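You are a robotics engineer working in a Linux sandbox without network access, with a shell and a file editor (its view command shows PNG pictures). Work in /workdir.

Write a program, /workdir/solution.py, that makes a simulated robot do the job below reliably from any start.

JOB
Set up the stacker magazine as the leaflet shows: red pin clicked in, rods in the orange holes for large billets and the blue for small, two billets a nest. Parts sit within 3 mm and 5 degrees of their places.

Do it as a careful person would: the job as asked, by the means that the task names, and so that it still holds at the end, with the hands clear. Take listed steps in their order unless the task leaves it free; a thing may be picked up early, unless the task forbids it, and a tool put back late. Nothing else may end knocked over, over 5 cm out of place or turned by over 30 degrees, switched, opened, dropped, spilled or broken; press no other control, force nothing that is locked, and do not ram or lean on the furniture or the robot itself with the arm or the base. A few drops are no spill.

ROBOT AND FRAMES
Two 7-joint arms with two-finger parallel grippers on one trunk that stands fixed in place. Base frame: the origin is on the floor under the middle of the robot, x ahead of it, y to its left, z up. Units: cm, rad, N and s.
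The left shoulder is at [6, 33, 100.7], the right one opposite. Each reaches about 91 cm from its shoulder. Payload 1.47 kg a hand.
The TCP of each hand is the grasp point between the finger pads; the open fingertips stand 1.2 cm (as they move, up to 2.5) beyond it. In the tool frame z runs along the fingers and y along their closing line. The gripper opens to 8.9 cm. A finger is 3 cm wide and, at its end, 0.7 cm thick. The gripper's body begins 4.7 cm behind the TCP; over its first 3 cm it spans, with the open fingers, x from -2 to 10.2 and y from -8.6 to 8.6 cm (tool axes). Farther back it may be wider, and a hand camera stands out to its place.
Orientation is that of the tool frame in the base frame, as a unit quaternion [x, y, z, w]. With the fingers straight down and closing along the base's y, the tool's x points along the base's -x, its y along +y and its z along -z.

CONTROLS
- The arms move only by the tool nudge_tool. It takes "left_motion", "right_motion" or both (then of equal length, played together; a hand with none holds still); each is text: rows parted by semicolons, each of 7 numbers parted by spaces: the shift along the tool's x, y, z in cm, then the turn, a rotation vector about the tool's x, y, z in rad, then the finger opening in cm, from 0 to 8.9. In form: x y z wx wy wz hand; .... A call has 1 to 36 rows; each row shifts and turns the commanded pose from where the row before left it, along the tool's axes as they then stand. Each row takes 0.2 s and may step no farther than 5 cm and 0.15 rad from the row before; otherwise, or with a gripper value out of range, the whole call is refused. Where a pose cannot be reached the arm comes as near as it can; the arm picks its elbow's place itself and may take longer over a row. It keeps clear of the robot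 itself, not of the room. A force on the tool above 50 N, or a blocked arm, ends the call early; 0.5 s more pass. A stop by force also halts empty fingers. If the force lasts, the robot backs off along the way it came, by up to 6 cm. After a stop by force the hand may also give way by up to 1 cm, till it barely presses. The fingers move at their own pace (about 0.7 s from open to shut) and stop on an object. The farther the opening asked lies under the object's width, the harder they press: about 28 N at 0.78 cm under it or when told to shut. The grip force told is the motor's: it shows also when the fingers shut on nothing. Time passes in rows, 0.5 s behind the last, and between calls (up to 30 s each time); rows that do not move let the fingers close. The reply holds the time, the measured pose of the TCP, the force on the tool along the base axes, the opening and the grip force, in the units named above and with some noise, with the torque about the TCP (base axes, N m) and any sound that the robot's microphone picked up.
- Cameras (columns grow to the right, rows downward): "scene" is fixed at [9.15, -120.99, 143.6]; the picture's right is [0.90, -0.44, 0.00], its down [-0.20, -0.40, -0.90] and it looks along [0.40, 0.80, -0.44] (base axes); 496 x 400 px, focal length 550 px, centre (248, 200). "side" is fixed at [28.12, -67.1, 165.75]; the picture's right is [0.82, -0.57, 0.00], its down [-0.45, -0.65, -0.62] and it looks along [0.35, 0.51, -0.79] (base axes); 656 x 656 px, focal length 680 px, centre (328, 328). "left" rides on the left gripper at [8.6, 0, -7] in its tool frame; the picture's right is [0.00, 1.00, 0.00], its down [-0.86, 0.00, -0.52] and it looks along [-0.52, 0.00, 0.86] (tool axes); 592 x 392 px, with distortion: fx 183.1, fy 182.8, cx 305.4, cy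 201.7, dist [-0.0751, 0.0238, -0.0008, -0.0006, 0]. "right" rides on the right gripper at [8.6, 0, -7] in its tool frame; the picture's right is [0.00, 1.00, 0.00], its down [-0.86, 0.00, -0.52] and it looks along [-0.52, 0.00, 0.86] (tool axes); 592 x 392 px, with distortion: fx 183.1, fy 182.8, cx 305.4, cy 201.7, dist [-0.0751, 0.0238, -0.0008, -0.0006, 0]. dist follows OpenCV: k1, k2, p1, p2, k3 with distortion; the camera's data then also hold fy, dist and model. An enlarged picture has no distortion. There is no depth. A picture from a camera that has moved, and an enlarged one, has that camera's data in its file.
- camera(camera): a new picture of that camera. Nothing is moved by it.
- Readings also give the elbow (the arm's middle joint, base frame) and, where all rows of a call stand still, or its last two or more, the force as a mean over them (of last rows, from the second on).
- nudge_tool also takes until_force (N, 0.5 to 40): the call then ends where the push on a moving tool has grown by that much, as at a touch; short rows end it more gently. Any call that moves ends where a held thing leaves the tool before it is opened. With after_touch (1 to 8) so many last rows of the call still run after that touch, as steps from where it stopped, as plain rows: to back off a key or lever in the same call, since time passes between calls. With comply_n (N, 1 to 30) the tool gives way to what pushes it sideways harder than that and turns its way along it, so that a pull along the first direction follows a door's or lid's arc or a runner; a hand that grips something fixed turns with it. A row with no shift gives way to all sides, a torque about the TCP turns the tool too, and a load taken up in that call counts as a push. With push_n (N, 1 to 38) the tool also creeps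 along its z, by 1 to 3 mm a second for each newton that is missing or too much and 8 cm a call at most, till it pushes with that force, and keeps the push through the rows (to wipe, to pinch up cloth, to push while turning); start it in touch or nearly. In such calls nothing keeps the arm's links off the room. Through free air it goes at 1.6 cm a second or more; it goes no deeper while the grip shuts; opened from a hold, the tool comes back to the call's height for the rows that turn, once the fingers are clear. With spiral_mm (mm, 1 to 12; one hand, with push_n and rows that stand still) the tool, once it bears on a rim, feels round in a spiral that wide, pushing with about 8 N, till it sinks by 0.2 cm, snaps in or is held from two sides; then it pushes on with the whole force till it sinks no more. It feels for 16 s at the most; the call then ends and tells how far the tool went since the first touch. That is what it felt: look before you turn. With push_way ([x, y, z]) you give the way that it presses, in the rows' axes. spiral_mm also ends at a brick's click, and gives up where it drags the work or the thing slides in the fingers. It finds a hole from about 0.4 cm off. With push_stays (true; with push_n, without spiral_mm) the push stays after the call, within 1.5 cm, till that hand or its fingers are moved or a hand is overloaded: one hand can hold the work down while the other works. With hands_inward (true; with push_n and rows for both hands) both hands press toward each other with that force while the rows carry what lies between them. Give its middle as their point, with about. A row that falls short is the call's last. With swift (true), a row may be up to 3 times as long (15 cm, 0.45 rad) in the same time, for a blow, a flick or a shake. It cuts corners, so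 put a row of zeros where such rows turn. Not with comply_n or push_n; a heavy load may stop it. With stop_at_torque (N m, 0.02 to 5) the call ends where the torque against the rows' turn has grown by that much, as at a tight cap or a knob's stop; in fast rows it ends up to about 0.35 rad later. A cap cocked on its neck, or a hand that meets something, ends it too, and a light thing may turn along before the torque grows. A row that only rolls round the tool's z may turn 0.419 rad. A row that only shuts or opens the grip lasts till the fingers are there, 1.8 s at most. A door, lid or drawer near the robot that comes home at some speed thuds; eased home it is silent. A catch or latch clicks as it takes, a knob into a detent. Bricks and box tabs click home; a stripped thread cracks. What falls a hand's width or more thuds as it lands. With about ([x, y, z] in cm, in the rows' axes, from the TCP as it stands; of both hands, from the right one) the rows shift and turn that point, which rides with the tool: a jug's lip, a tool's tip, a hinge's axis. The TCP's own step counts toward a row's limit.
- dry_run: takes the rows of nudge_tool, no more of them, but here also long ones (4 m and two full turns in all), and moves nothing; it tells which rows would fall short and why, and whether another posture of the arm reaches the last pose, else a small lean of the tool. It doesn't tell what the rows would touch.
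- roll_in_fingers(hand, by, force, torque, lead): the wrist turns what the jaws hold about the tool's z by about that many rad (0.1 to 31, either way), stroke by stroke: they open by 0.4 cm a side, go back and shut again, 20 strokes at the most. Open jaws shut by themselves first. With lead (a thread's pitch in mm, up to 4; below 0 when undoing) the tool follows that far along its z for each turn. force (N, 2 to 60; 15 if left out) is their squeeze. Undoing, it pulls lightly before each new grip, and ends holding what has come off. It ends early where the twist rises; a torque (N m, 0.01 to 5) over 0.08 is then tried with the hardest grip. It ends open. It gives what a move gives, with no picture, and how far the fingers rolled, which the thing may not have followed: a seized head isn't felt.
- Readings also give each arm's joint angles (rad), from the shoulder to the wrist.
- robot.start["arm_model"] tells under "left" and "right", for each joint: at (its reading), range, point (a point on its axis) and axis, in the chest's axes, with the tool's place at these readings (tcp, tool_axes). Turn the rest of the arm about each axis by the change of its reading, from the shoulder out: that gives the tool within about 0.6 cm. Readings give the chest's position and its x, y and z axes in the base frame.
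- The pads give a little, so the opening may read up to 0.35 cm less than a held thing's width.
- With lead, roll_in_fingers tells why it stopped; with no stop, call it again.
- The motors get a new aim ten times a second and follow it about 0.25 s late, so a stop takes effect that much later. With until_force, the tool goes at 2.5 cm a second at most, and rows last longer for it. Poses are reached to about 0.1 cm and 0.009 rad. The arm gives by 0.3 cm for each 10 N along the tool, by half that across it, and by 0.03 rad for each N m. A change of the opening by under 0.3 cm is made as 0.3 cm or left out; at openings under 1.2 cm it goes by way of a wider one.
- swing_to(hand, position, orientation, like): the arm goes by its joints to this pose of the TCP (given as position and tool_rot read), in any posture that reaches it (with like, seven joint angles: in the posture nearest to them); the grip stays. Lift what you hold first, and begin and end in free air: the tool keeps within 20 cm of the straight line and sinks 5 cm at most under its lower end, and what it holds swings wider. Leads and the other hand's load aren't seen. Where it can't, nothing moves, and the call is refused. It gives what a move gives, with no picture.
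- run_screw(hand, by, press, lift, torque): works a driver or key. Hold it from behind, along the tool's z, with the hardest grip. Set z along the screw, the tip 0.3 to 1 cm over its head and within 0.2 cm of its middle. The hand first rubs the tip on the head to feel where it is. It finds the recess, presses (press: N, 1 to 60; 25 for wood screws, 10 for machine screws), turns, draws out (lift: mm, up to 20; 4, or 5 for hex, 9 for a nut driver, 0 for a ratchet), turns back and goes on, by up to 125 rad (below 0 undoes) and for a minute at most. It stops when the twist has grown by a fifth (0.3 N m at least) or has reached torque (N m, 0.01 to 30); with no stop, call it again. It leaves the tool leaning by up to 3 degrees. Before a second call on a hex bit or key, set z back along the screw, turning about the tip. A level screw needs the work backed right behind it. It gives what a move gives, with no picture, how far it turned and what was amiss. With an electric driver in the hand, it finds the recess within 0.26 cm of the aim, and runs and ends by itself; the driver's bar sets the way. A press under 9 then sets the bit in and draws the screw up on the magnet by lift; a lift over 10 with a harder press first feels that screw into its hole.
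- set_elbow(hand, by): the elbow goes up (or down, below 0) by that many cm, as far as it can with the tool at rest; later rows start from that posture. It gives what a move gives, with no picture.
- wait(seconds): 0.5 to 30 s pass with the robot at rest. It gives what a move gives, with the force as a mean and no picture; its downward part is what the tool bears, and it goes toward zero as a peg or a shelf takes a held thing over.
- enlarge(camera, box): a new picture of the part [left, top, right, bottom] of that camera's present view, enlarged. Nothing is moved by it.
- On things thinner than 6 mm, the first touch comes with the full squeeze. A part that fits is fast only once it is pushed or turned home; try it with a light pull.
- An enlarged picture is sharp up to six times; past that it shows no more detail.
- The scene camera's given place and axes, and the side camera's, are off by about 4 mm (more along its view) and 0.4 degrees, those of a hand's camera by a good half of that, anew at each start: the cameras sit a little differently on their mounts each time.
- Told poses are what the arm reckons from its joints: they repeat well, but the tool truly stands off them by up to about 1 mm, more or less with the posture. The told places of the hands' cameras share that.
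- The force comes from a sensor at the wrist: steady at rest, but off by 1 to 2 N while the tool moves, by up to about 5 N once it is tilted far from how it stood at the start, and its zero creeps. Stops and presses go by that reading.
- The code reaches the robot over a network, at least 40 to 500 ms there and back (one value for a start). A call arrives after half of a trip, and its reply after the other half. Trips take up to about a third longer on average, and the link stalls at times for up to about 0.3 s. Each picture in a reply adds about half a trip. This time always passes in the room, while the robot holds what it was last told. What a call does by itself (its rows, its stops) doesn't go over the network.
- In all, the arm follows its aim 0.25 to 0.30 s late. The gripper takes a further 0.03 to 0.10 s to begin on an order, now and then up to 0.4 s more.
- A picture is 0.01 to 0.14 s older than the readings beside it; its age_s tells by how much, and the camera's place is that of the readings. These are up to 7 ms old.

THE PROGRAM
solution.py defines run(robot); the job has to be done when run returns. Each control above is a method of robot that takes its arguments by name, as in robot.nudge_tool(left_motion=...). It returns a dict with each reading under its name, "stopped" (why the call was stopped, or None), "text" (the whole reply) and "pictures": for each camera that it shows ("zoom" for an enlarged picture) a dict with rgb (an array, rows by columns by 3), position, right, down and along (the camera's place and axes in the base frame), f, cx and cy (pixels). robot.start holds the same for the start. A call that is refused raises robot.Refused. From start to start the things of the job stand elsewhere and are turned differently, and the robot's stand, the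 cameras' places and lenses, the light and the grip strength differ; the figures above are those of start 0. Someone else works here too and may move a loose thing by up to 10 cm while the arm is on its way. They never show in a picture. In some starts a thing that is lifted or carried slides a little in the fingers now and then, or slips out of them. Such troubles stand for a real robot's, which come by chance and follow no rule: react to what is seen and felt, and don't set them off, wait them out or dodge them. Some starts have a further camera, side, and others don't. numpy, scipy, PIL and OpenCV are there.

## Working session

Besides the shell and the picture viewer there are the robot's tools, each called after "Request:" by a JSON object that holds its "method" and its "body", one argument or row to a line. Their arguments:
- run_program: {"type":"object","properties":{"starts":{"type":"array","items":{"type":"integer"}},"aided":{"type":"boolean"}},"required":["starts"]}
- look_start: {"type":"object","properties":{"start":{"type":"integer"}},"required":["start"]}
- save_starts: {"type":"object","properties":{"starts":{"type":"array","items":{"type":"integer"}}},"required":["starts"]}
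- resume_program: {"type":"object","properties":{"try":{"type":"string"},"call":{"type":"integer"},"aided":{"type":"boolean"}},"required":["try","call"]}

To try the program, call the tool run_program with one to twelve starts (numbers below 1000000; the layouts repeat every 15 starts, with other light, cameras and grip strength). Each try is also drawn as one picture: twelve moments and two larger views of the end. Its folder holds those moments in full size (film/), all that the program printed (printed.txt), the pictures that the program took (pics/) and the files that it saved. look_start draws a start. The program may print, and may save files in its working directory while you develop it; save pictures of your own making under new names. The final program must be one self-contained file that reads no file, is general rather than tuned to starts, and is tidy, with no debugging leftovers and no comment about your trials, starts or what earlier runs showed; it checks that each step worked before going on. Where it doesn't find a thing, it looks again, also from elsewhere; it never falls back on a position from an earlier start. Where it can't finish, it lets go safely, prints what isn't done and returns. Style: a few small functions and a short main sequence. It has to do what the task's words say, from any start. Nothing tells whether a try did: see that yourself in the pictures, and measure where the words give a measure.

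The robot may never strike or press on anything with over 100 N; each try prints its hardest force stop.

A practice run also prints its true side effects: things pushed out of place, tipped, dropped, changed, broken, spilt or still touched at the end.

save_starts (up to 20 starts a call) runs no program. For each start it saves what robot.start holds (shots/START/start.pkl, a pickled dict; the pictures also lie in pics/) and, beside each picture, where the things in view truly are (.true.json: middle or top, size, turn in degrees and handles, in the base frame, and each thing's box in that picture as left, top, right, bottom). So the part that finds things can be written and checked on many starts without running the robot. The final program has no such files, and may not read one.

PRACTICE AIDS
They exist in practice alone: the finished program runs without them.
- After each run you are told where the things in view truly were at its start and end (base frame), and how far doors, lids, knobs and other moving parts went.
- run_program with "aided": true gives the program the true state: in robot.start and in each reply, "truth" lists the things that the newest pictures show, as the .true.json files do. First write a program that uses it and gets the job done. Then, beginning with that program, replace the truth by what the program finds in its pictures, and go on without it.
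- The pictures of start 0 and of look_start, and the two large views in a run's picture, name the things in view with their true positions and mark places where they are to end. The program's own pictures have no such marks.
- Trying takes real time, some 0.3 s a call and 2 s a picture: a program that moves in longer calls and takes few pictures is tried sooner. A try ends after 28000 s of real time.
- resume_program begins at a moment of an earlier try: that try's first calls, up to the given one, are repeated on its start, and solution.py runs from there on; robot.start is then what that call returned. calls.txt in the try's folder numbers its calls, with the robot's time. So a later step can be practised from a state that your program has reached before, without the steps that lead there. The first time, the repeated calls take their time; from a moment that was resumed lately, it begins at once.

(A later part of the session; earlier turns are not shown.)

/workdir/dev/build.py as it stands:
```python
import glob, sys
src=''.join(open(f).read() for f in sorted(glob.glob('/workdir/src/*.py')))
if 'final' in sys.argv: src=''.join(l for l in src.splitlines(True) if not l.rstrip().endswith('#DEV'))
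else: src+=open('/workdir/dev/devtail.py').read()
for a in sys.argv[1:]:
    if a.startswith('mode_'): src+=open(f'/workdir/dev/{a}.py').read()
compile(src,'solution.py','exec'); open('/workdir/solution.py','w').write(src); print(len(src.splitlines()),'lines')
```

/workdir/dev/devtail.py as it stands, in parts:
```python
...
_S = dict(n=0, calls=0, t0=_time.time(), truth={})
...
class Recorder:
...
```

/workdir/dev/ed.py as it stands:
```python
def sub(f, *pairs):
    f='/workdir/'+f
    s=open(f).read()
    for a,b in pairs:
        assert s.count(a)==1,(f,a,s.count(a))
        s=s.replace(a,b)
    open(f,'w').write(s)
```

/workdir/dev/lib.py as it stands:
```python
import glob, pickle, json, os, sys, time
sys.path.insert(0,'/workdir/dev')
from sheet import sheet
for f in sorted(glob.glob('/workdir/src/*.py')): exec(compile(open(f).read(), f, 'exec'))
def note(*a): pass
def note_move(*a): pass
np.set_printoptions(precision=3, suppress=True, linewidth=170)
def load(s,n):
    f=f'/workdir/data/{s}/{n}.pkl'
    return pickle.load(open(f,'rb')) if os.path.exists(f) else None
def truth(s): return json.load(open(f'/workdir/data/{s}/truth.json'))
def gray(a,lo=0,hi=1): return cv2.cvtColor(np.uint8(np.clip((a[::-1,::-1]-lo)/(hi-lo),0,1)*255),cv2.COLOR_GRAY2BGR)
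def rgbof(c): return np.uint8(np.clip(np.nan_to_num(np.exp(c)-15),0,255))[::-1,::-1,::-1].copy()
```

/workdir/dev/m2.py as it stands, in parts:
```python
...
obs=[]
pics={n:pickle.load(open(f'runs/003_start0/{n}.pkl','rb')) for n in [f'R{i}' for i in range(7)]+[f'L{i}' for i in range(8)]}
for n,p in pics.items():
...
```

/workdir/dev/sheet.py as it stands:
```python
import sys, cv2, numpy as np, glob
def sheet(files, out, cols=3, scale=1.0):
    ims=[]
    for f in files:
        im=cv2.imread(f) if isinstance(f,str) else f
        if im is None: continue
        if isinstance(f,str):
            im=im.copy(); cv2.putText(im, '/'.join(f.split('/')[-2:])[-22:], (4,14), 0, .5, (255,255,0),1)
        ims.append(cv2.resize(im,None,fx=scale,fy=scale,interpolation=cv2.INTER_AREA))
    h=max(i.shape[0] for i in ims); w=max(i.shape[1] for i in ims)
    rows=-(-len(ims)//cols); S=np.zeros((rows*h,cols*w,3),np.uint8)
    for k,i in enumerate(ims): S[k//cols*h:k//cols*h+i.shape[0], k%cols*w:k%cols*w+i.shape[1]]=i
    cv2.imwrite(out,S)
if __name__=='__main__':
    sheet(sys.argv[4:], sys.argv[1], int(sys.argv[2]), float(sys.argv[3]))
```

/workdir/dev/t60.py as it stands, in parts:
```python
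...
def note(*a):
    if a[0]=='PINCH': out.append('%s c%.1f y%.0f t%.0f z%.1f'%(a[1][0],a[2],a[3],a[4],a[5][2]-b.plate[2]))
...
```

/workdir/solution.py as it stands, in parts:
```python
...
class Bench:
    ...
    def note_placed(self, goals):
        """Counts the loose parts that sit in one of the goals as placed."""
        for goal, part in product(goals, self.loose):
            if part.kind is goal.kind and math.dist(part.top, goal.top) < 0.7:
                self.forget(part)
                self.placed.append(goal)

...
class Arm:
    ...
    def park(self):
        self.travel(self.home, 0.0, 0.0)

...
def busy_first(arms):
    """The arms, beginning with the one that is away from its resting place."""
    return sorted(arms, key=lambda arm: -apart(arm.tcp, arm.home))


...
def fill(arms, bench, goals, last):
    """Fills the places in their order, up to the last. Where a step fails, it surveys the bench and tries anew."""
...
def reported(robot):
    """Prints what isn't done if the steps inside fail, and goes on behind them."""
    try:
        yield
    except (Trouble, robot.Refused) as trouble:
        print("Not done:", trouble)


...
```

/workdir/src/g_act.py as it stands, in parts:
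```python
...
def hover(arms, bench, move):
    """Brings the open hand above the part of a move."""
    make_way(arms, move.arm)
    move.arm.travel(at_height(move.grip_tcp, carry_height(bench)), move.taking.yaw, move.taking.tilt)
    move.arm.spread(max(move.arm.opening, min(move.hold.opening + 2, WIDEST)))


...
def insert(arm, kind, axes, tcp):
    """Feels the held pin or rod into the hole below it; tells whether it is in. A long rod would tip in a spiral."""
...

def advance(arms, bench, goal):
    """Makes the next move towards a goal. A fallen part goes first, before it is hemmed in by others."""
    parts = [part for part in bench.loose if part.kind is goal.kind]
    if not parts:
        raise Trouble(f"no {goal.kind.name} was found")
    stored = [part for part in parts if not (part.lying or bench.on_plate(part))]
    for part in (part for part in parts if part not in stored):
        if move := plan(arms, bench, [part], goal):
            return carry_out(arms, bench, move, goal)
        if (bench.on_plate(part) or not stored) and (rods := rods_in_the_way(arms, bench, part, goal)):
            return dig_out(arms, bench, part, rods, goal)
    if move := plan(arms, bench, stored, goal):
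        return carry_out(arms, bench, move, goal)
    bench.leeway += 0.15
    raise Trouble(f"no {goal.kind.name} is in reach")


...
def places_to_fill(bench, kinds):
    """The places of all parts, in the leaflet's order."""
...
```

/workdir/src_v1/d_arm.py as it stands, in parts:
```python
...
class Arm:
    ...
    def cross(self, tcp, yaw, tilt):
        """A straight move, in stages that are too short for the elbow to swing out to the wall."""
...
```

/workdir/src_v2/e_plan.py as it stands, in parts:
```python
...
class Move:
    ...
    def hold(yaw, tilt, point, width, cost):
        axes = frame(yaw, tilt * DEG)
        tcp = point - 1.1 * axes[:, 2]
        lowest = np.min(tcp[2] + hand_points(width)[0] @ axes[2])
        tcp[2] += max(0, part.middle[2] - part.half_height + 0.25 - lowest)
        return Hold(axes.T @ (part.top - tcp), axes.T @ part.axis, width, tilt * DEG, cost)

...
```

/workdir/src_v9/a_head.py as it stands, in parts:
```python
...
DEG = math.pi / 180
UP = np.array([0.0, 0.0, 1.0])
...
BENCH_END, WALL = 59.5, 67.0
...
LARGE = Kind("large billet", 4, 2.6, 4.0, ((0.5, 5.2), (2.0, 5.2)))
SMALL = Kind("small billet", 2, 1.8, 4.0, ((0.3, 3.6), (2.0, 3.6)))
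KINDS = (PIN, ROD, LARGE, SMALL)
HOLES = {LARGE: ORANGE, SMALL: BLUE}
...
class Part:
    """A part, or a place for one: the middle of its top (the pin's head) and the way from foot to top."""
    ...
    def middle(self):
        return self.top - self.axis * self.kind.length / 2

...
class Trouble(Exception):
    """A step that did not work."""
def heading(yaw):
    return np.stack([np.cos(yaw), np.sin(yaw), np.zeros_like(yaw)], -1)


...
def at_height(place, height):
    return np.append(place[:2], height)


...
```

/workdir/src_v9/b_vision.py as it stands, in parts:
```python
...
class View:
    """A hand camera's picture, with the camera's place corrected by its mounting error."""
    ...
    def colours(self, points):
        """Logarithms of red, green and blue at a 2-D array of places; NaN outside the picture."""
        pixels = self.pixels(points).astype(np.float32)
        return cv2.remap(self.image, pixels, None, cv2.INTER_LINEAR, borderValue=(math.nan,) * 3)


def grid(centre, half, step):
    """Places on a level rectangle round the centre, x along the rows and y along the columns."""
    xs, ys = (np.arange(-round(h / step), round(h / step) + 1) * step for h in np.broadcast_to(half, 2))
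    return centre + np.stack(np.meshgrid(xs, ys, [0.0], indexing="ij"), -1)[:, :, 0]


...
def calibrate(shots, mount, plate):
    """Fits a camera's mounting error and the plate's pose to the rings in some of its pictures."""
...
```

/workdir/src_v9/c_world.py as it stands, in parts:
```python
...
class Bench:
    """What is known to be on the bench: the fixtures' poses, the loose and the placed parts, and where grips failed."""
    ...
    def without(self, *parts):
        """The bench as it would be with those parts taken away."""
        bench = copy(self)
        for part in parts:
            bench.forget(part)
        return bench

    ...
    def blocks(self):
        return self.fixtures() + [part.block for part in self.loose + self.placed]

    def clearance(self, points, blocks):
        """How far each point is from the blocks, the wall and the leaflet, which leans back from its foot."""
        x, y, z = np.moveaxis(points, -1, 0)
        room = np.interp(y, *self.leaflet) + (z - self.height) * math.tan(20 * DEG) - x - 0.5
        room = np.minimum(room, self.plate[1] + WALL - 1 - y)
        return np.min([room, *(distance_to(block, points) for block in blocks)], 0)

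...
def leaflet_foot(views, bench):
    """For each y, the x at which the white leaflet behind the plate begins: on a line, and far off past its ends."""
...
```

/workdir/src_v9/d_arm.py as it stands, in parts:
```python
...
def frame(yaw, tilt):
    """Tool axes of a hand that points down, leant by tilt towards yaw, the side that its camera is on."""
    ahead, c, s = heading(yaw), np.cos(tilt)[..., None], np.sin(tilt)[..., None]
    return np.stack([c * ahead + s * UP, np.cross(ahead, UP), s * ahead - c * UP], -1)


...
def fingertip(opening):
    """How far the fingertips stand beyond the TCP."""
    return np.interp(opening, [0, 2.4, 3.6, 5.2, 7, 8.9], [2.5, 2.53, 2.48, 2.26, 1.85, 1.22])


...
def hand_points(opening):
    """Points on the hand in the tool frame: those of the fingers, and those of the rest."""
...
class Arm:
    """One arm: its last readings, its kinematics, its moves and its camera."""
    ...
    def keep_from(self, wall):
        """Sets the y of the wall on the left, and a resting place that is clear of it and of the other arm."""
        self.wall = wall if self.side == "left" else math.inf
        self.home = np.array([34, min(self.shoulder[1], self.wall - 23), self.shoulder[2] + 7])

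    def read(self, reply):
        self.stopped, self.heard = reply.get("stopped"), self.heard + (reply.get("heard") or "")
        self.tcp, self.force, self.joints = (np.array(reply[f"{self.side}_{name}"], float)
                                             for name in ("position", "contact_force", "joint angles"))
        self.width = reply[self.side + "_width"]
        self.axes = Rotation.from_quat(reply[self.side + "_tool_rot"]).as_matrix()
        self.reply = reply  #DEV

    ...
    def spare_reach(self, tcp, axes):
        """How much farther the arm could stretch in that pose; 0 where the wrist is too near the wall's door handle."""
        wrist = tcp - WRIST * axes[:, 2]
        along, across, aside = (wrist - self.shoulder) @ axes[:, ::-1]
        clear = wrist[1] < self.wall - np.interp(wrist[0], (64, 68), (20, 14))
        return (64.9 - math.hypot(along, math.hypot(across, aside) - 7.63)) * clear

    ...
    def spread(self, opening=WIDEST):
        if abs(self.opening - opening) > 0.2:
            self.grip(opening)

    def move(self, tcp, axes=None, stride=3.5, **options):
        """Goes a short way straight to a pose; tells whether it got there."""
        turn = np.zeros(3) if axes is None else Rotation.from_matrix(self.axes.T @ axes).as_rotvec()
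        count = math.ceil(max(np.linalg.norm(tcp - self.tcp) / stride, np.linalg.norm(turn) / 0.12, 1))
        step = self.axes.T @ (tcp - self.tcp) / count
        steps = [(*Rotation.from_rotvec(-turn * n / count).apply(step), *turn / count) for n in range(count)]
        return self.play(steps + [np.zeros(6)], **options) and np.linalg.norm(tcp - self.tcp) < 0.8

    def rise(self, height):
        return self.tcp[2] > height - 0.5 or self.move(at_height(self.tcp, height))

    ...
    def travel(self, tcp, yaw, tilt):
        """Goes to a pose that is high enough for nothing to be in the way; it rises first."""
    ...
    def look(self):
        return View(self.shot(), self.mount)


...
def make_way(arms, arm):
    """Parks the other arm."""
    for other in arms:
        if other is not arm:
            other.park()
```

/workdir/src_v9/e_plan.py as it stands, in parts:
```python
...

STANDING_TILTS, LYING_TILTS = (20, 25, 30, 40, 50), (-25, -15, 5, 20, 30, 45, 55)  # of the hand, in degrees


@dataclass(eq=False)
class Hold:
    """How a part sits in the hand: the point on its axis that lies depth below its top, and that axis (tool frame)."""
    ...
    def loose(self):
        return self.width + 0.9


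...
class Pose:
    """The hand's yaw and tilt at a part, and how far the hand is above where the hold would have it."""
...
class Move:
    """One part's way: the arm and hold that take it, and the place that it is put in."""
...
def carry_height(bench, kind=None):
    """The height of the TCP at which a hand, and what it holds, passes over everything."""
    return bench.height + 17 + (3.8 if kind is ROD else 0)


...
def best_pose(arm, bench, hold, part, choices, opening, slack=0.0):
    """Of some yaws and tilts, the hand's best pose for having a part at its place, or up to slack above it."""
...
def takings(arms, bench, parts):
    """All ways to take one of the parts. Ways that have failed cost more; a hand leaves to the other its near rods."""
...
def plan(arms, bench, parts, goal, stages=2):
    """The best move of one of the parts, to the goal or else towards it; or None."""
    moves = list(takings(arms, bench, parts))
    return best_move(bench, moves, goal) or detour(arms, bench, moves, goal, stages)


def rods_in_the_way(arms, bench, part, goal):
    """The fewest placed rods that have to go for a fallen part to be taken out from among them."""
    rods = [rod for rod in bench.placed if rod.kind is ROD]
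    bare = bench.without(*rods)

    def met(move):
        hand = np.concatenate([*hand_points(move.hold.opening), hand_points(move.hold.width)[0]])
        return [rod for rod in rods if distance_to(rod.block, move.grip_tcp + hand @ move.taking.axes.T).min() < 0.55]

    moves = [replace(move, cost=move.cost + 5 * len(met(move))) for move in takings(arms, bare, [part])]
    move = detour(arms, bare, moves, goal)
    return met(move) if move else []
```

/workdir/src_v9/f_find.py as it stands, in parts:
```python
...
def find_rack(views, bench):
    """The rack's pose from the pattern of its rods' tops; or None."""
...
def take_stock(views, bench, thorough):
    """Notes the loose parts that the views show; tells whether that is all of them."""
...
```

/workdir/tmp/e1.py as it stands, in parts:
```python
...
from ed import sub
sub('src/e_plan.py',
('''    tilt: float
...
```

View /workdir/tmp/o.png

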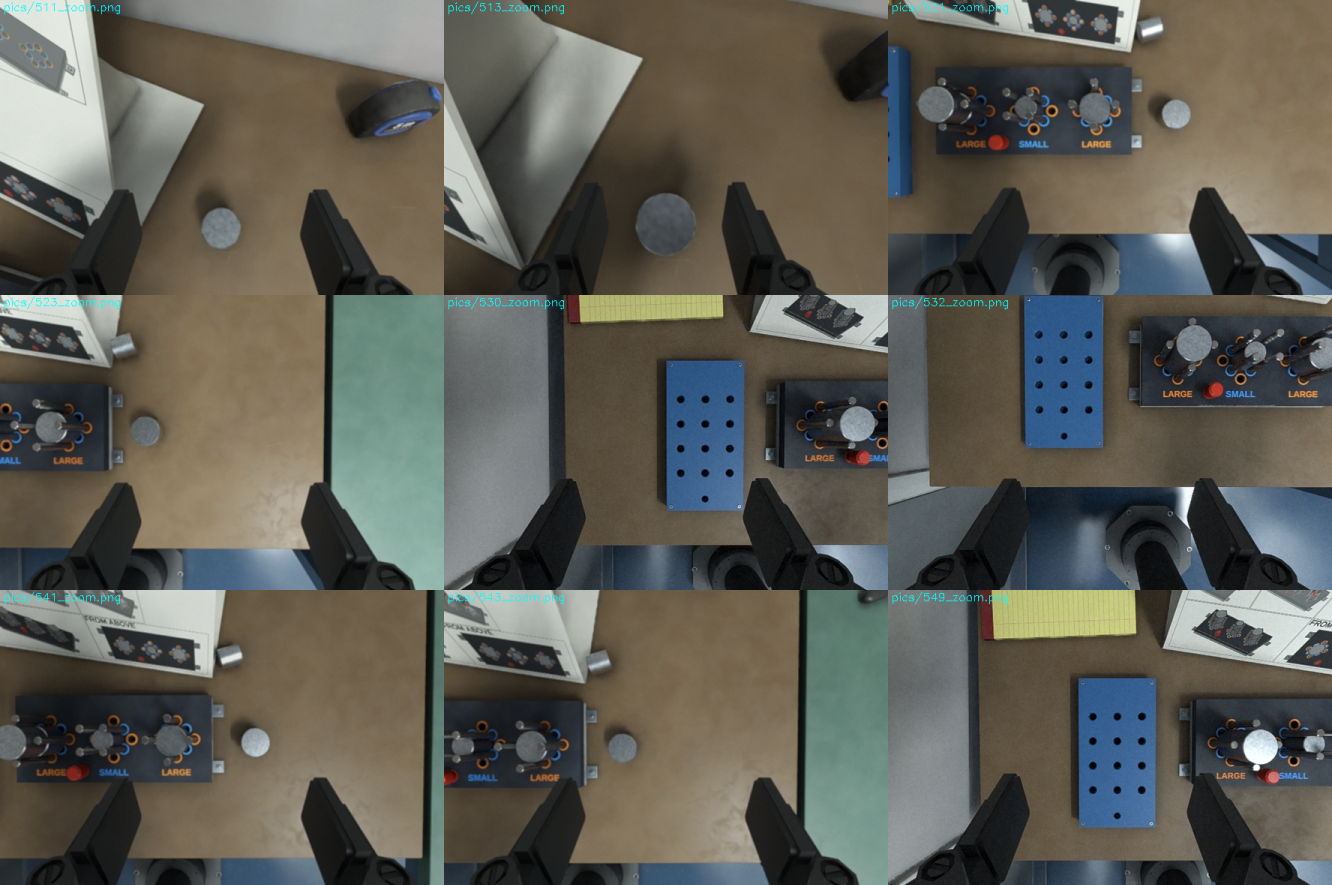

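```bash
cd /workdir; cat dev/mode_drop.py | head -60; cat > dev/t62.py <<'E'
from lib import *
import lib
W=pickle.load(open('tmp/worlds.pkl','rb'))
class Rb: start=pickle.load(open('shots/0/start.pkl','rb'))
arms=[Arm(Rb,'left'),Arm(Rb,'right')]
part_no=int(sys.argv[1]); N=int(sys.argv[2])
def case(i):
    rng=np.random.default_rng(i); s=15+i%15
    w=W[s]; b=Bench(w['plate']); b.rack=w['rack']; b.leaflet=w['leaflet']
    for a in arms: a.keep_from(b.plate[1]+WALL)
    goals=list(places_to_fill(b,[LARGE,SMALL,LARGE])); b.placed=goals[:13]
    bil=[Part(LARGE if 'large' in n else SMALL,q,UP) for n,q in w['billets']]
    order=rng.permutation(6); k=rng.integers(6); me=bil[order[0]]
    others=[bil[j] for j in order[1:1+k]]; b.loose=others
    for _ in range(100):
        c=me.middle+rng.uniform(2,10)*heading(rng.uniform(0,2*math.pi)); c[2]=b.height+me.kind.radius
        ax=heading(rng.uniform(0,2*math.pi)); ax[2]=0
        side=np.cross(ax,UP)
        pts=np.array([c+ax*u*2+side*v*me.kind.radius for u in (-1,0,1) for v in (-1,0,1)])
        if b.clearance(pts,b.blocks()).min()>0 and c[0]>48 and abs(c[1]-b.plate[1])<57: break
    p=Part(me.kind,c+2*ax,ax); b.loose=others+[p]
    return s,b,p,[g for g in goals[13:] if g.kind is me.kind][0]
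if __name__=='__main__':
  for i in range(part_no,N,2):
    s,b,p,g=case(i); t0=time.time()
    for b.leeway in (0,0.3,0.6):
        m=plan(arms,b,[p],g)
        if m: break
    nt=len(list(takings(arms,b,[p])))
    print(i,s,p.kind.name[0],p.middle[:2].round(1),'b%.0f'%(p.bearing/DEG%180),'room %.1f'%(b.clearance(p.middle,b.without(p).blocks())-2),'FAIL' if m is None else 'ok lee %.1f t%.0f w%.1f'%(b.leeway,m.taking.tilt/DEG,m.hold.width),'takings',nt,'%.0fs'%(time.time()-t0),flush=True)
E
(timeout 500 python dev/t62.py 0 120 > tmp/a0.txt & timeout 500 python dev/t62.py 1 120 > tmp/a1.txt; wait); cat tmp/a0.txt tmp/a1.txt | wc -l; grep -h FAIL tmp/a0.txt tmp/a1.txt
```

```text
# ---- experiment: let parts fall on purpose, to exercise the recovery
_put = put
_D = dict(rng=None, seen=[])
def _release(arm, hold, to, share, kind):
    n = max(2, math.ceil(np.linalg.norm(to - arm.tcp) / 4)); step = arm.axes.T @ (to - arm.tcp) / n; k = min(int(share * n), n - 1)
    rows = "; ".join(" ".join(f"{v:.5f}" for v in (*step, 0, 0, 0, arm.opening if i < k else hold.width + 0.5)) for i in range(n))
    a = arm.tcp; arm.opening = hold.width + 0.5
    arm.read(arm.robot.nudge_tool(**{arm.side + "_motion": rows})); note_move(arm, {})
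    note('DROP', kind.name, 'at', a + (to - a) * (k + .5) / n)
    raise Trouble('dropped on purpose')
def put(bench, move, hold):
    if _D['rng'] is None: _D['rng'] = np.random.default_rng(int(abs(move.arm.mount[0]) * 1e6))
    key = tuple(move.place.top.round())
    if bench.on_plate(move.place) and not move.place.lying and not move.part.lying and key not in _D['seen']:
        _D['seen'].append(key)
        if _D['rng'].random() < {PIN: 0.2, ROD: 0.4}.get(move.part.kind, 0.4):
            _release(move.arm, hold, at_height(move.putting.tcp(hold, move.place), move.arm.tcp[2]), _D['rng'].random(), move.part.kind)
    _put(bench, move, hold)
120
0 15 l [ 91.6 -44. ] b38 room 18.1 FAIL takings 0 1s
102 27 l [84.5 -1.1] b101 room 2.5 FAIL takings 0 1s
118 28 l [ 90.2 -41.3] b62 room 11.9 FAIL takings 0 1s
25 25 l [ 88.8 -41. ] b70 room 13.9 FAIL takings 0 1s
```

```bash
cd /workdir; cat > dev/mode_drag.py <<'E'

def run(robot):
    robot = Recorder(robot); arms = [Arm(robot, "left"), Arm(robot, "right")]
    for a in arms: a.keep_from(-3.5 + WALL); a.opening = a.width
    arm = arms[1]
    def where():
        arm.look()
        T = [t for t in _S['last'] if 'billet' in t['name'] and t['centre'][0] > 78]
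        note('TRUTH', T, [t for t in _S['last'] if 'leaf' in t['name']]); return T
    arm.travel(np.array([82, -29, 93.]), 0, 45 * DEG); arm.spread()
    t = where()[0]
    c = np.array(t['centre']); b = (t['yaw'] + 90) * DEG
    yaw, tilt = 10 * DEG, 50 * DEG
    axes = frame(yaw, tilt); tip = np.array([-1.5, 0, fingertip(0)])
    tcp = c + (0, -0.5, 1.8) - axes @ tip
    arm.travel(at_height(tcp, 91), yaw, tilt); arm.spread(0)
    arm.move(tcp + 2 * UP, axes, until_force=5)
    arm.move(tcp - 0.5 * UP, until_force=4)
    where()
    way = heading(b); way *= -np.sign(way[1])
    arm.move(arm.tcp + 5 * way, stride=0.5, push_n=6, push_way=list(-arm.axes[2]))
    where()
    arm.rise(91); arm.spread()
    where()
E
python dev/build.py mode_drag
```

```text
1521 lines
```

Request:
{"method": "resume_program", "body": {
  "try": "035_start411",
  "call": 495,
  "aided": true
}}

```text
start 411: the program crashed; ended at 907 s after 3 calls; force stops 0; side effects: none; picture: runs/036_start411/film.png
truly, at the start (base frame, cm): guide rod middle [63.1, 33.6, 78.9], turned -90.0 degrees; guide rod middle [63.1, 29.0, 78.9], turned -90.0 degrees; guide rod middle [63.1, 24.4, 78.9], turned -90.0 degrees; guide rod middle [67.7, 33.6, 78.9], turned -90.0 degrees; guide rod middle [67.7, 29.0, 78.9], turned -90.0 degrees; guide rod middle [67.7, 24.4, 78.9], turned -90.0 degrees; guide rod middle [72.3, 33.6, 78.9], turned -90.0 degrees; guide rod middle [72.3, 29.0, 78.9], turned -90.0 degrees; guide rod middle [72.3, 24.4, 78.9], turned -90.0 degrees; guide rod middle [76.9, 33.6, 78.9], turned -90.0 degrees; guide rod middle [76.9, 29.0, 78.9], turned -90.0 degrees; guide rod middle [76.9, 24.4, 78.9], turned -90.0 degrees; large billet middle [58.0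, -39.0, 76.0], turned -158.0 degrees; small billet middle [70.0, -52.6, 76.0], turned 138.0 degrees; large billet middle [77.0, -39.4, 76.0], turned 51.0 degrees; large billet middle [58.1, -54.2, 76.0], turned 42.0 degrees
truly, at the end (base frame, cm): guide rod middle [70.2, -5.3, 79.7], turned -81.0 degrees; guide rod middle [75.3, -15.1, 79.7], turned -120.0 degrees; guide rod middle [72.0, -18.3, 79.7], turned -120.0 degrees; guide rod middle [73.8, -5.3, 79.7], turned -86.0 degrees; guide rod middle [72.0, -11.7, 79.7], turned -119.0 degrees; guide rod middle [68.7, -15.0, 79.7], turned -120.0 degrees; guide rod middle [72.0, 4.6, 79.7], turned -103.0 degrees; guide rod middle [73.8, -1.7, 79.7], turned -113.0 degrees; guide rod middle [70.2, -1.8, 79.7], turned -80.0 degrees; guide rod middle [75.3, 8.0, 79.7], turned -101.0 degrees; guide rod middle [72.0, 11.3, 79.7], turned -100.0 degrees; guide rod middle [68.6, 8.0, 79.7], turned -101.0 degrees; large billet middle [71.8, 7.9, 79.2], turned -102.0 degrees; small billet middle [72.0, -3.6, 79.2], turned 149.0 degrees; large billet middle [71.7, 8.1, 83.2], turned 101.0 degrees; large billet middle [71.8, -15.0, 79.2], turned 101.0 degrees
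Traceback (most recent call last):
  File "solution.py", line 1508, in run
    t = where()[0]
        ~~~~~~~^^^
IndexError: list index out of range
```

```bash
cd /workdir; cat > dev/t63.py <<'E'
from lib import *
from PIL import Image
run='runs/035_start411/pics/'
def shot(n):
    j=json.load(open(run+'%03d_zoom.json'%n)); d={k:np.array(v) if isinstance(v,list) else v for k,v in j.items()}
    d['rgb']=np.array(Image.open(run+'%03d_zoom.png'%n).convert('RGB')); return d
if __name__=='__main__':
    print({k:v for k,v in shot(5).items() if k!='rgb'})
    plate=np.array([72,-3.5,77.2,0]); M={}
    for side,ns in (('right',(10,14,18,22)),('left',(5,28,32,36))):
        own=[shot(n) for n in ns]; M[side],p=calibrate(own,*calibrate(own,np.zeros(6),plate)); print(side,M[side],p)
    b=Bench(np.array([71.98,-3.53,77.2,0]))
    v0=[View(shot(n),M[s]) for n,s in ((40,'left'),(42,'left'),(47,'right'),(50,'right'))]
    b.leaflet=leaflet_foot(v0,b); b.rack=find_rack(v0,b)
    goals=list(places_to_fill(b,[LARGE,SMALL,LARGE])); b.placed=goals[:17]
    views=[View(shot(n),M['right' if shot(n)['position'][1]<0 else 'left']) for n in (521,523,527,530,532,534,537,539,541,543,547,549)]
    take_stock(views,b,True)
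    for p in b.loose: print(p.kind.name,p.middle,p.axis,p.bearing/DEG)
    ys,xs=b.leaflet; print([(y,round(x,1)) for y,x in zip(ys,xs) if -27<y<-19])
    pickle.dump(dict(plate=b.plate,rack=b.rack,leaflet=b.leaflet,loose=[(p.kind.name,p.top,p.axis) for p in b.loose],placed=[(p.kind.name,p.top,p.axis) for p in b.placed],mounts=M),open('tmp/w411.pkl','wb'))
    ims=[]
    for v in (views[0],views[1],views[8],views[9]):
        c=np.array([86,-24,75.8]); ims.append(rgbof(v.colours(grid(c,8,0.04))))
    cv2.imwrite('tmp/o.png',np.hstack(ims))
E
python dev/t63.py
```

```text
{'position': array([ 65.95,  19.08, 117.07]), 'right': array([-0.   , -1.   , -0.001]), 'down': array([-1.   ,  0.   ,  0.019]), 'along': array([-0.019,  0.001, -1.   ]), 'f': 290.7, 'cx': 295.9, 'cy': 196.7, 'age_s': 0.035}
right [ 0.041 -0.107 -0.16   0.     0.001  0.002] [72.03  -3.609 77.224 -0.004]
left [ 0.126  0.06  -0.28  -0.003  0.     0.002] [71.971 -3.43  77.247 -0.001]
large billet [ 71.38 -29.48  76.  ] [0. 0. 1.] 0.0
small billet [ 87.5   -24.896  75.8  ] [-0.357  0.934  0.   ] 110.88845659481575
[(np.float64(-26.53), np.float64(1000.0)), (np.float64(-26.03), np.float64(1000.0)), (np.float64(-25.53), np.float64(1000.0)), (np.float64(-25.03), np.float64(1000.0)), (np.float64(-24.53), np.float64(1000.0)), (np.float64(-24.03), np.float64(1000.0)), (np.float64(-23.53), np.float64(84.1)), (np.float64(-23.03), np.float64(84.1)), (np.float64(-22.53), np.float64(84.1)), (np.float64(-22.03), np.float64(84.1)), (np.float64(-21.53), np.float64(84.1)), (np.float64(-21.03), np.float64(84.2)), (np.float64(-20.53), np.float64(84.2)), (np.float64(-20.03), np.float64(84.3)), (np.float64(-19.53), np.float64(84.4)), (np.float64(-19.03), np.float64(84.5))]
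```

View /workdir/tmp/o.png

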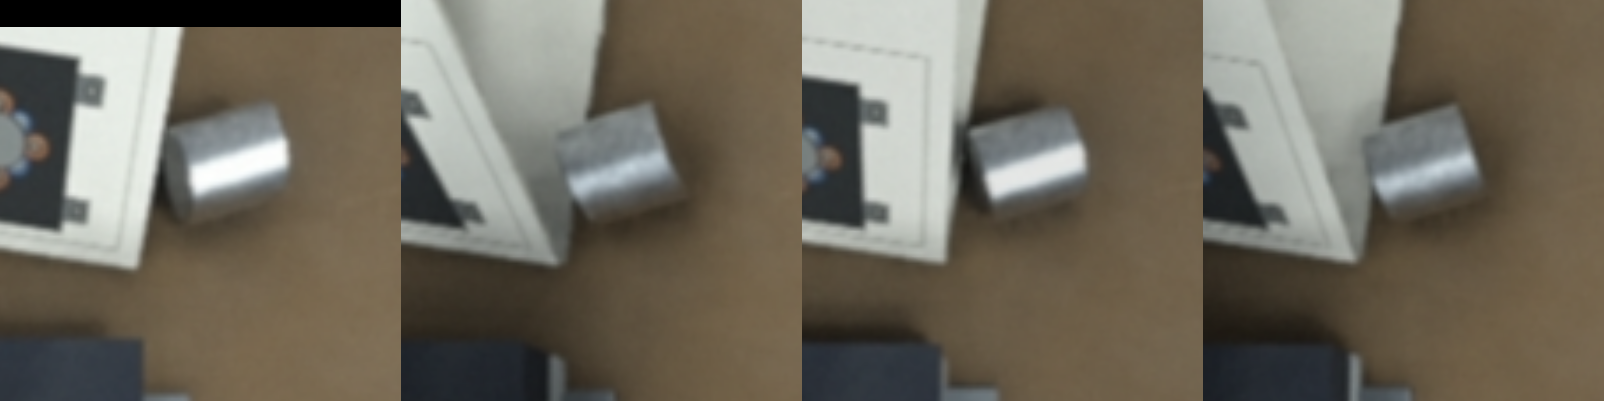

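```bash
cd /workdir; cat > dev/mode_drag.py <<'E'

def run(robot):
    robot = Recorder(robot); arms = [Arm(robot, "left"), Arm(robot, "right")]
    for a in arms: a.keep_from(-3.5 + WALL); a.opening = a.width
    arm = arms[1]
    make_way(arms, arm)
    c = np.array([87.5, -24.9, 75.8]); way = np.array([0.357, -0.934, 0])
    yaw, tilt = 15 * DEG, 50 * DEG
    axes = frame(yaw, tilt); tip = np.array([-1.5, 0, fingertip(0)])
    tcp = c + 0.5 * way + 1.8 * UP - axes @ tip
    arm.travel(at_height(tcp, 91), yaw, tilt); arm.spread(0); arm.look()
    arm.move(tcp + 2 * UP, axes, until_force=5)
    arm.move(tcp - 0.5 * UP, until_force=4)
    arm.look()
    arm.move(arm.tcp + 5 * way, stride=0.5, push_n=6, push_way=list(-arm.axes[2]))
    arm.look()
    arm.rise(91); arm.spread()
    arm.look()
E
python dev/build.py mode_drag
```

```text
1515 lines
```

Request:
{"method": "resume_program", "body": {
  "try": "035_start411",
  "call": 495
}}

```text
start 411: the program ran to its end; ended at 928 s after 13 calls; force stops 0; side effects: none; picture: runs/037_start411/film.png
truly, at the start (base frame, cm): guide rod middle [63.1, 33.6, 78.9], turned -90.0 degrees; guide rod middle [63.1, 29.0, 78.9], turned -90.0 degrees; guide rod middle [63.1, 24.4, 78.9], turned -90.0 degrees; guide rod middle [67.7, 33.6, 78.9], turned -90.0 degrees; guide rod middle [67.7, 29.0, 78.9], turned -90.0 degrees; guide rod middle [67.7, 24.4, 78.9], turned -90.0 degrees; guide rod middle [72.3, 33.6, 78.9], turned -90.0 degrees; guide rod middle [72.3, 29.0, 78.9], turned -90.0 degrees; guide rod middle [72.3, 24.4, 78.9], turned -90.0 degrees; guide rod middle [76.9, 33.6, 78.9], turned -90.0 degrees; guide rod middle [76.9, 29.0, 78.9], turned -90.0 degrees; guide rod middle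 [76.9, 24.4, 78.9], turned -90.0 degrees; large billet middle [58.0, -39.0, 76.0], turned -158.0 degrees; small billet middle [70.0, -52.6, 76.0], turned 138.0 degrees; large billet middle [77.0, -39.4, 76.0], turned 51.0 degrees; large billet middle [58.1, -54.2, 76.0], turned 42.0 degrees
truly, at the end (base frame, cm): guide rod middle [70.2, -5.3, 79.7], turned -81.0 degrees; guide rod middle [75.3, -15.1, 79.7], turned -120.0 degrees; guide rod middle [72.0, -18.3, 79.7], turned -120.0 degrees; guide rod middle [73.8, -5.3, 79.7], turned -86.0 degrees; guide rod middle [72.0, -11.7, 79.7], turned -119.0 degrees; guide rod middle [68.7, -15.0, 79.7], turned -120.0 degrees; guide rod middle [72.0, 4.6, 79.7], turned -103.0 degrees; guide rod middle [73.8, -1.7, 79.7], turned -113.0 degrees; guide rod middle [70.2, -1.8, 79.7], turned -80.0 degrees; guide rod middle [75.3, 8.0, 79.7], turned -101.0 degrees; guide rod middle [72.0, 11.3, 79.7], turned -100.0 degrees; guide rod middle [68.6, 8.0, 79.7], turned -101.0 degrees; large billet middle [71.8, 7.9, 79.2], turned -102.0 degrees; small billet middle [72.0, -3.6, 79.2], turned 149.0 degrees; large billet middle [71.7, 8.1, 83.2], turned 101.0 degrees; large billet middle [71.8, -15.0, 79.2], turned 101.0 degrees
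```

```bash
cd /workdir; cut -c1-260 runs/037_start411/log.txt; python dev/sheet.py tmp/o.png 2 1 runs/037_start411/pics/*zoom.png
```

```text
      #1 t904 l [ 34.09  32.96 107.78] y0 t0 w8.88/8.9 F [-0.  0. -0.] {'swing': 0.01} E33
      #2 t908 r [ 60.41 -29.33  99.33] y14 t24 w8.88/8.9 F [ 1.  1. -1.] {'swing': 0.04} E-33
      #3 t910 r [ 86.79 -25.59  90.93] y15 t50 w8.88/8.9 F [ 2.  1. -0.] {'swing': 0.01} E-34
      #4 t912 r [ 86.76 -25.56  90.97] y15 t50 w0.00/0.0 F [ 1.  2. -1.]  E-34
      #5 shot right
      #6 t917 r [ 86.68 -25.69  82.41] y15 t50 w0.00/0.0 F [ 1.  2. -1.] {'until_force': 5} E-34
      #7 t919 r [ 86.9  -25.57  80.23] y15 t50 w0.00/0.0 F [1. 2. 3.] {'until_force': 4} E-34
      #8 shot right
      #9 t922 r [ 88.55 -30.33  77.52] y15 t50 w0.00/0.0 F [ 1.  2. -1.] {'push_n': 6} E-37
      #10 shot right
      #11 t925 r [ 88.53 -30.32  90.99] y15 t50 w0.00/0.0 F [ 1.  2. -1.]  E-36
      #12 t927 r [ 88.54 -30.33  91.  ] y15 t50 w8.88/8.9 F [ 1.  2. -1.]  E-36
      #13 shot right
```

View /workdir/tmp/o.png

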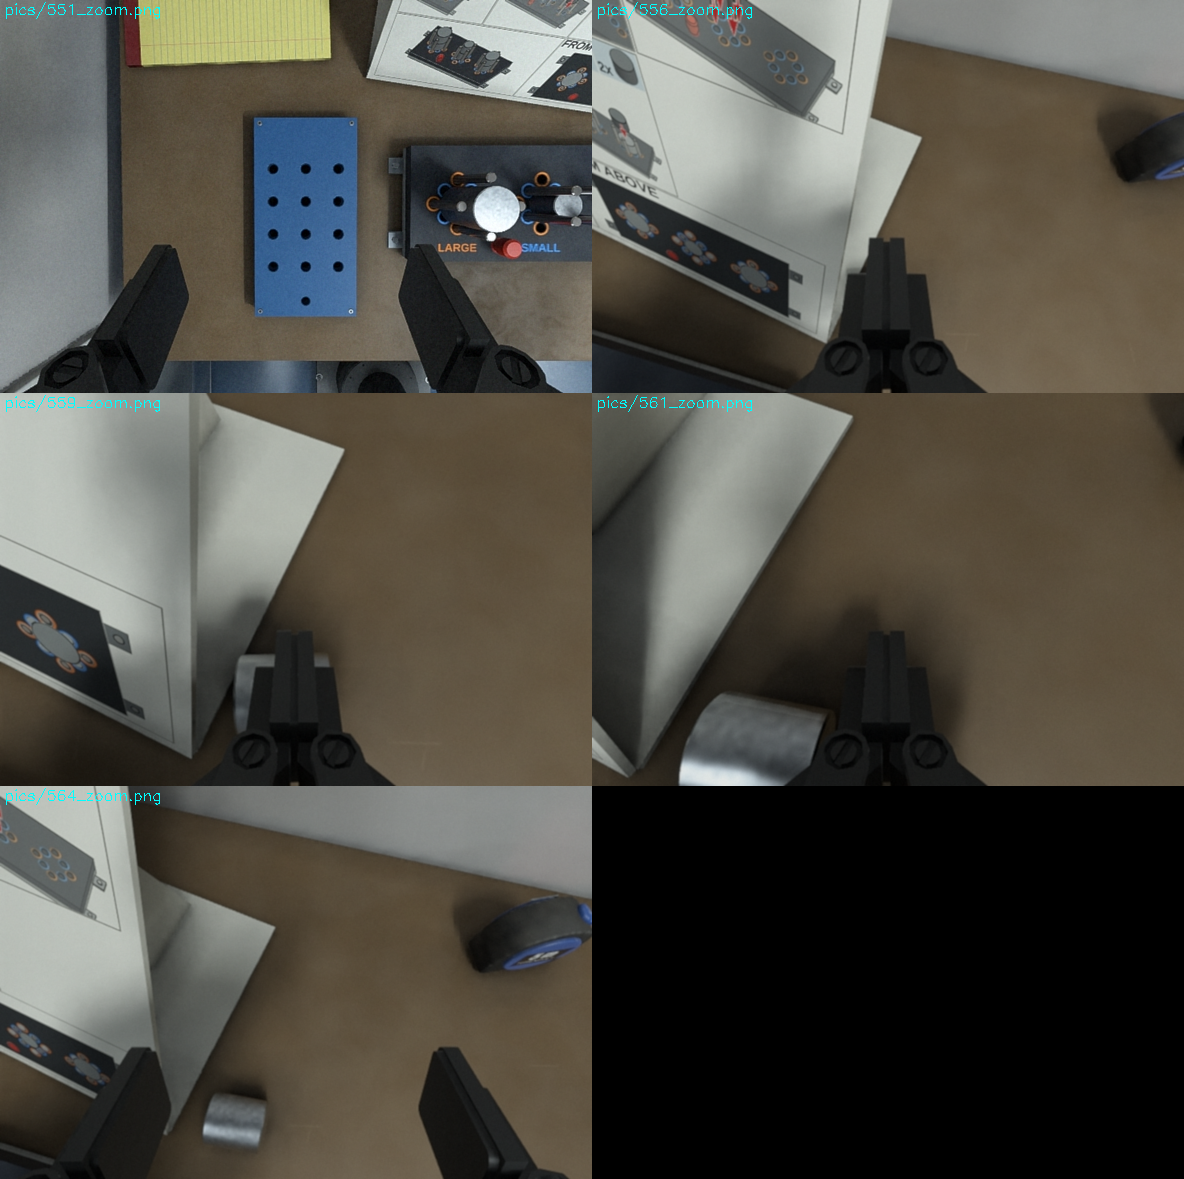

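```bash
cd /workdir; python - <<'E'
import sys; sys.path.insert(0,'dev')
from ed import sub
sub('src/e_plan.py',('''def rods_in_the_way(''','''def rolling(arms, bench, billet):
    """The best way to lay the shut fingers' edge on a lying billet, to roll it in line with the plate; or None."""
    radius, others, moves = billet.kind.radius, bench.without(billet), []
    for arm, turn, skew, tilt in product(arms, (90, -90), (0, -15, 15, -30, 30), (45 * DEG, 55 * DEG)):
        yaw, end = billet.bearing + (turn + skew) * DEG, billet.middle - ROLL * heading(billet.bearing + turn * DEG)
        hold = Hold(np.array([-1.5 - radius, 0, fingertip(0) - ROLL]), frame(yaw, tilt).T @ billet.axis,
                    billet.kind.length / 2, 0.0, 0.0, yaw, tilt, 0.1 * abs(skew), False)
        inwards = abs(end[0] - bench.plate[0]) < abs(billet.middle[0] - bench.plate[0])
        if inwards and others.clearance(end, others.blocks()) > radius - 1:
            pose = best_pose(arm, others, hold, billet, [(yaw, tilt)], 0.0)
            moves += [Move(pose.cost + hold.cost, arm, hold, billet, pose)] * (pose.cost < math.inf)
    return min(moves, key=lambda move: move.cost, default=None)


def rods_in_the_way('''),
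('''  # of the hand, in degrees
''','''  # of the hand, in degrees
ROLL = 3.5  # how far one stroke of the fingers rolls a billet
'''))
sub('src/g_act.py',('''def advance(arms, bench, goal):''','''def roll(arms, bench, move):
    """Rolls a lying billet under the shut fingers, which follow its surface so that nothing has to slide."""
    arm, pose = move.arm, move.taking
    note('ROLL', arm.side, move.part.middle, pose.yaw / DEG, pose.tilt / DEG, move.grip_tcp)  #DEV
    hover(arms, bench, move)
    arm.spread(0.0)
    arm.move(move.grip_tcp + 0.3 * UP, pose.axes, until_force=4)
    arm.move(arm.tcp - ROLL * (heading(pose.yaw) + pose.axes[:, 2]), stride=0.3, until_force=10)
    arm.rise(carry_height(bench))


def advance(arms, bench, goal):'''),
('''    bench.leeway += 0.15
''','''    for part in (part for part in parts if part.lying and part.kind in HOLES):
        if move := rolling(arms, bench, part):
            roll(arms, bench, move)
            raise Trouble(f"a fallen {part.kind.name} had to be rolled nearer")
    bench.leeway += 0.15
'''))
E
cat > dev/t64.py <<'E'
from lib import *
class Rb: start=pickle.load(open('shots/0/start.pkl','rb'))
arms=[Arm(Rb,'left'),Arm(Rb,'right')]
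d=pickle.load(open('tmp/w411.pkl','rb')); K={k.name:k for k in KINDS}
b=Bench(d['plate']); b.rack=d['rack']; b.leaflet=d['leaflet']
b.loose=[Part(K[k],t,a) for k,t,a in d['loose']]; goals=list(places_to_fill(b,[LARGE,SMALL,LARGE])); b.placed=goals[:17]
for a in arms: a.keep_from(b.plate[1]+WALL)
p=b.loose[1]
for i in range(5):
    m=plan(arms,b,[p],goals[17])
    if m: print('plan',m.arm.side,m.taking,m.hold.width,m.place.middle,m.place.axis); break
    m=rolling(arms,b,p)
    if m is None: print('no roll'); break
    print('roll',p.middle,m.arm.side,m.taking.yaw/DEG,m.taking.tilt/DEG,m.cost,m.grip_tcp)
    n=np.cross(p.axis,UP); n*=np.sign(n@heading(m.taking.yaw))
    p=replace(p,top=p.top-ROLL*n); b.loose[1]=p
E
python dev/t64.py
```

```text
no roll
```

```bash
cd /workdir; python - <<'E'
import sys; sys.path.insert(0,'dev')
s=open('src/e_plan.py').read()
a=s.index('def rolling('); b=s.index('def rods_in_the_way(')
s=s[:a]+'''def rolling(arms, bench, billet):
    """The best way to lay the shut fingers' edge on a lying billet, to roll it in line with the plate; or None."""
    kind, others, moves = billet.kind, bench.without(billet), []
    point = np.array([-1.5 - kind.radius, 0, fingertip(0) - ROLL])
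    for arm, turn, skew, tilt, shift in product(arms, (90, -90), (0, -15, 15, -30, 30), (45, 55), (0, -1.2, 1.2)):
        yaw, end = billet.bearing + (turn + skew) * DEG, billet.middle - ROLL * heading(billet.bearing + turn * DEG)
        hold = Hold(point, frame(yaw, tilt * DEG).T @ billet.axis, kind.length / 2 + shift, 0, 0, yaw, tilt * DEG,
                    0.1 * abs(skew) + abs(shift), False)
        inwards = abs(end[0] - bench.plate[0]) < abs(billet.middle[0] - bench.plate[0])
        if inwards and others.clearance(end, others.blocks()) > kind.radius - 1:
            pose = best_pose(arm, others, hold, billet, [(yaw, hold.tilt)], 0.0)
            moves.append(Move(pose.cost + hold.cost, arm, hold, billet, pose))
    return min((move for move in moves if move.cost < math.inf), key=lambda move: move.cost, default=None)


'''+s[b:]
open('src/e_plan.py','w').write(s)
E
python dev/t64.py
```

```text
no roll
```

```bash
cd /workdir; cat >> dev/t64.py <<'E'
billet=p; kind=p.kind; others=b.without(p); point = np.array([-1.5 - kind.radius, 0, fingertip(0) - ROLL]); arm=arms[1]
for skew,tilt,shift in product((0,-15,-30),(45,55),(0,1.2)):
    yaw=billet.bearing+(-90+skew)*DEG
    hold = Hold(point, frame(yaw, tilt * DEG).T @ billet.axis, kind.length / 2 + shift, 0, 0, yaw, tilt * DEG,0,False)
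    pose=Pose(0,yaw,tilt*DEG); tcp=pose.tcp(hold,p); f,body=hand_points(0)
    print(skew,tilt,shift,tcp,'spare %.1f %.1f'%(arm.spare_reach(tcp,pose.axes),arm.spare_reach(at_height(tcp,91),pose.axes)),'room %.2f %.2f'%tuple(others.clearance(tcp+q@pose.axes.T,others.blocks()).min() for q in (f,body)),'z',(tcp+f@pose.axes.T)[:,2].min())
E
python dev/t64.py
```

```text
no roll
0 45 0 [ 90.341 -23.812  77.426] spare 1.5 2.3 room -8.65 -5.60 z 74.59791847198287
0 45 1.2 [ 90.769 -24.934  77.426] spare 1.1 2.0 room -8.58 -5.42 z 74.59791847198287
0 55 0 [ 90.034 -23.93   77.93 ] spare 2.9 4.5 room -7.80 -2.85 z 75.26695615249152
0 55 1.2 [ 90.462 -25.051  77.93 ] spare 2.6 4.1 room -7.98 -2.68 z 75.26695615249152
-15 45 0 [ 90.524 -24.585  77.426] spare 1.7 2.7 room -7.36 -5.63 z 74.59791847198287
-15 45 1.2 [ 90.952 -25.706  77.426] spare 1.4 2.4 room 8.47 -3.88 z 74.59791847198287
-15 55 0 [ 90.198 -24.618  77.93 ] spare 3.0 4.8 room -6.66 -3.11 z 75.26695615249152
-15 55 1.2 [ 90.625 -25.739  77.93 ] spare 2.7 4.5 room 8.10 -3.12 z 75.26695615249152
-30 45 0 [ 90.502 -25.378  77.426] spare 1.5 2.4 room -4.83 -4.07 z 74.59791847198287
-30 45 1.2 [ 90.93  -26.499  77.426] spare 1.2 2.1 room 8.91 -4.29 z 74.59791847198287
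-30 55 0 [ 90.178 -25.326  77.93 ] spare 2.9 4.5 room -4.41 -3.55 z 75.26695615249152
-30 55 1.2 [ 90.606 -26.447  77.93 ] spare 2.6 4.2 room 8.51 -3.51 z 75.26695615249152
```

```bash
cd /workdir; python - <<'E'
import sys; sys.path.insert(0,'dev')
from ed import sub
s=open('src/e_plan.py').read()
a=s.index('def rolling('); b=s.index('def rods_in_the_way(')
s=s[:a]+'''def rolling(arms, bench, billet):
    """The best way to lap the shut fingers over a lying billet, to roll it in line with the plate; or None."""
    kind, others, moves = billet.kind, bench.without(billet), []
    for turn, lap in product((90, -90), (3.5, 2.5, 1.5, 0.8)):
        end = billet.middle - lap * heading(billet.bearing + turn * DEG)
        inwards = abs(end[0] - bench.plate[0]) < abs(billet.middle[0] - bench.plate[0])
        if inwards and others.clearance(end, others.blocks()) > kind.radius - 1:
            for arm, skew, tilt, shift in product(arms, (0, -15, 15, -30, 30), (45 * DEG, 55 * DEG), (0, -1.2, 1.2)):
                yaw, point = billet.bearing + (turn + skew) * DEG, (-1.5 - kind.radius, 0, fingertip(0) - lap)
                hold = Hold(np.array(point), billet.axis @ frame(yaw, tilt), kind.length / 2 + shift, 0, 0, yaw, tilt,
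                            0.05 * abs(skew) + abs(shift) - 3 * lap, False)
                pose = best_pose(arm, others, hold, billet, [(yaw, tilt)], 0.0)
                moves.append(Move(pose.cost + hold.cost, arm, hold, billet, pose))
    return min((move for move in moves if move.cost < math.inf), key=lambda move: move.cost, default=None)


'''+s[b:]
s=s.replace("ROLL = 3.5  # how far one stroke of the fingers rolls a billet\n","")
open('src/e_plan.py','w').write(s)
sub('src/g_act.py',('''    arm, pose = move.arm, move.taking
    note('ROLL\'''','''    arm, pose, lap = move.arm, move.taking, fingertip(0) - move.hold.point[2]
    note('ROLL\''''),("arm.tcp - ROLL * (heading","arm.tcp - (lap + 0.5) * (heading"))
t=open('dev/t64.py').read(); t=t[:t.index('billet=p; kind')].replace('p.top-ROLL*n','p.top-(fingertip(0)-m.hold.point[2])*n').replace("m.cost,m.grip_tcp","m.cost,m.grip_tcp,fingertip(0)-m.hold.point[2]").replace('range(5)','range(7)')
open('dev/t64.py','w').write(t)
E
time python dev/t64.py
```

```text
roll [ 87.5   -24.896  75.8  ] right 20.888456594815754 55.0 1.1160638612241376 [ 88.395 -25.839  79.478] 0.8
roll [ 86.753 -25.182  75.8  ] right 20.888456594815757 55.0 -1.064352271242174 [ 88.183 -25.92   79.077] 1.5
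roll [ 85.351 -25.717  75.8  ] right 20.888456594815747 55.0 -5.934606193672768 [ 88.313 -25.871  77.93 ] 3.5
plan right Pose(cost=np.float64(3.468530363380455), yaw=np.float64(-6.938893903907228e-17), tilt=0.3490658503988659, rise=np.float64(0.0)) 4.2 [57.48 -3.53 75.8 ] [ 0.707 -0.707  0.   ]
real	0m8.634s
user	0m8.741s
sys	0m0.068s
```

```bash
cd /workdir; cp tmp/w411.pkl runs/035_start411/b495.pkl; cat > dev/mk411.py <<'E'
import pickle,subprocess,sys,numpy as np
d=pickle.load(open('tmp/w411.pkl','rb'))
subprocess.run([sys.executable,'dev/build.py'])
def plain(x):
    if isinstance(x,np.ndarray): return x.tolist()
    if isinstance(x,dict): return {k:plain(v) for k,v in x.items()}
    if isinstance(x,(list,tuple)): return [plain(v) for v in x]
    return x
open('solution.py','a').write('''
_R = %r
def run(robot):
    robot = Recorder(robot); arms = [Arm(robot, "left"), Arm(robot, "right")]; K = {k.name: k for k in KINDS}
    bench = Bench(np.array(_R['plate'])); bench.rack, bench.leaflet = np.array(_R['rack']), tuple(map(np.array, _R['leaflet']))
    bench.loose = [Part(K[k], np.array(t), np.array(a)) for k, t, a in _R['placed'] + _R['loose']]
    for a in arms: a.mount = np.array(_R['mounts'][a.side]); a.keep_from(bench.plate[1] + WALL); a.opening = a.width
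    goals = list(places_to_fill(bench, [LARGE, SMALL, LARGE])); bench.note_placed(goals)
    with reported(robot): fill(arms, bench, goals, goals[-1])
    for a in busy_first(arms): a.park()
''' % plain(d))
E
python dev/mk411.py
```

```text
1528 lines
```

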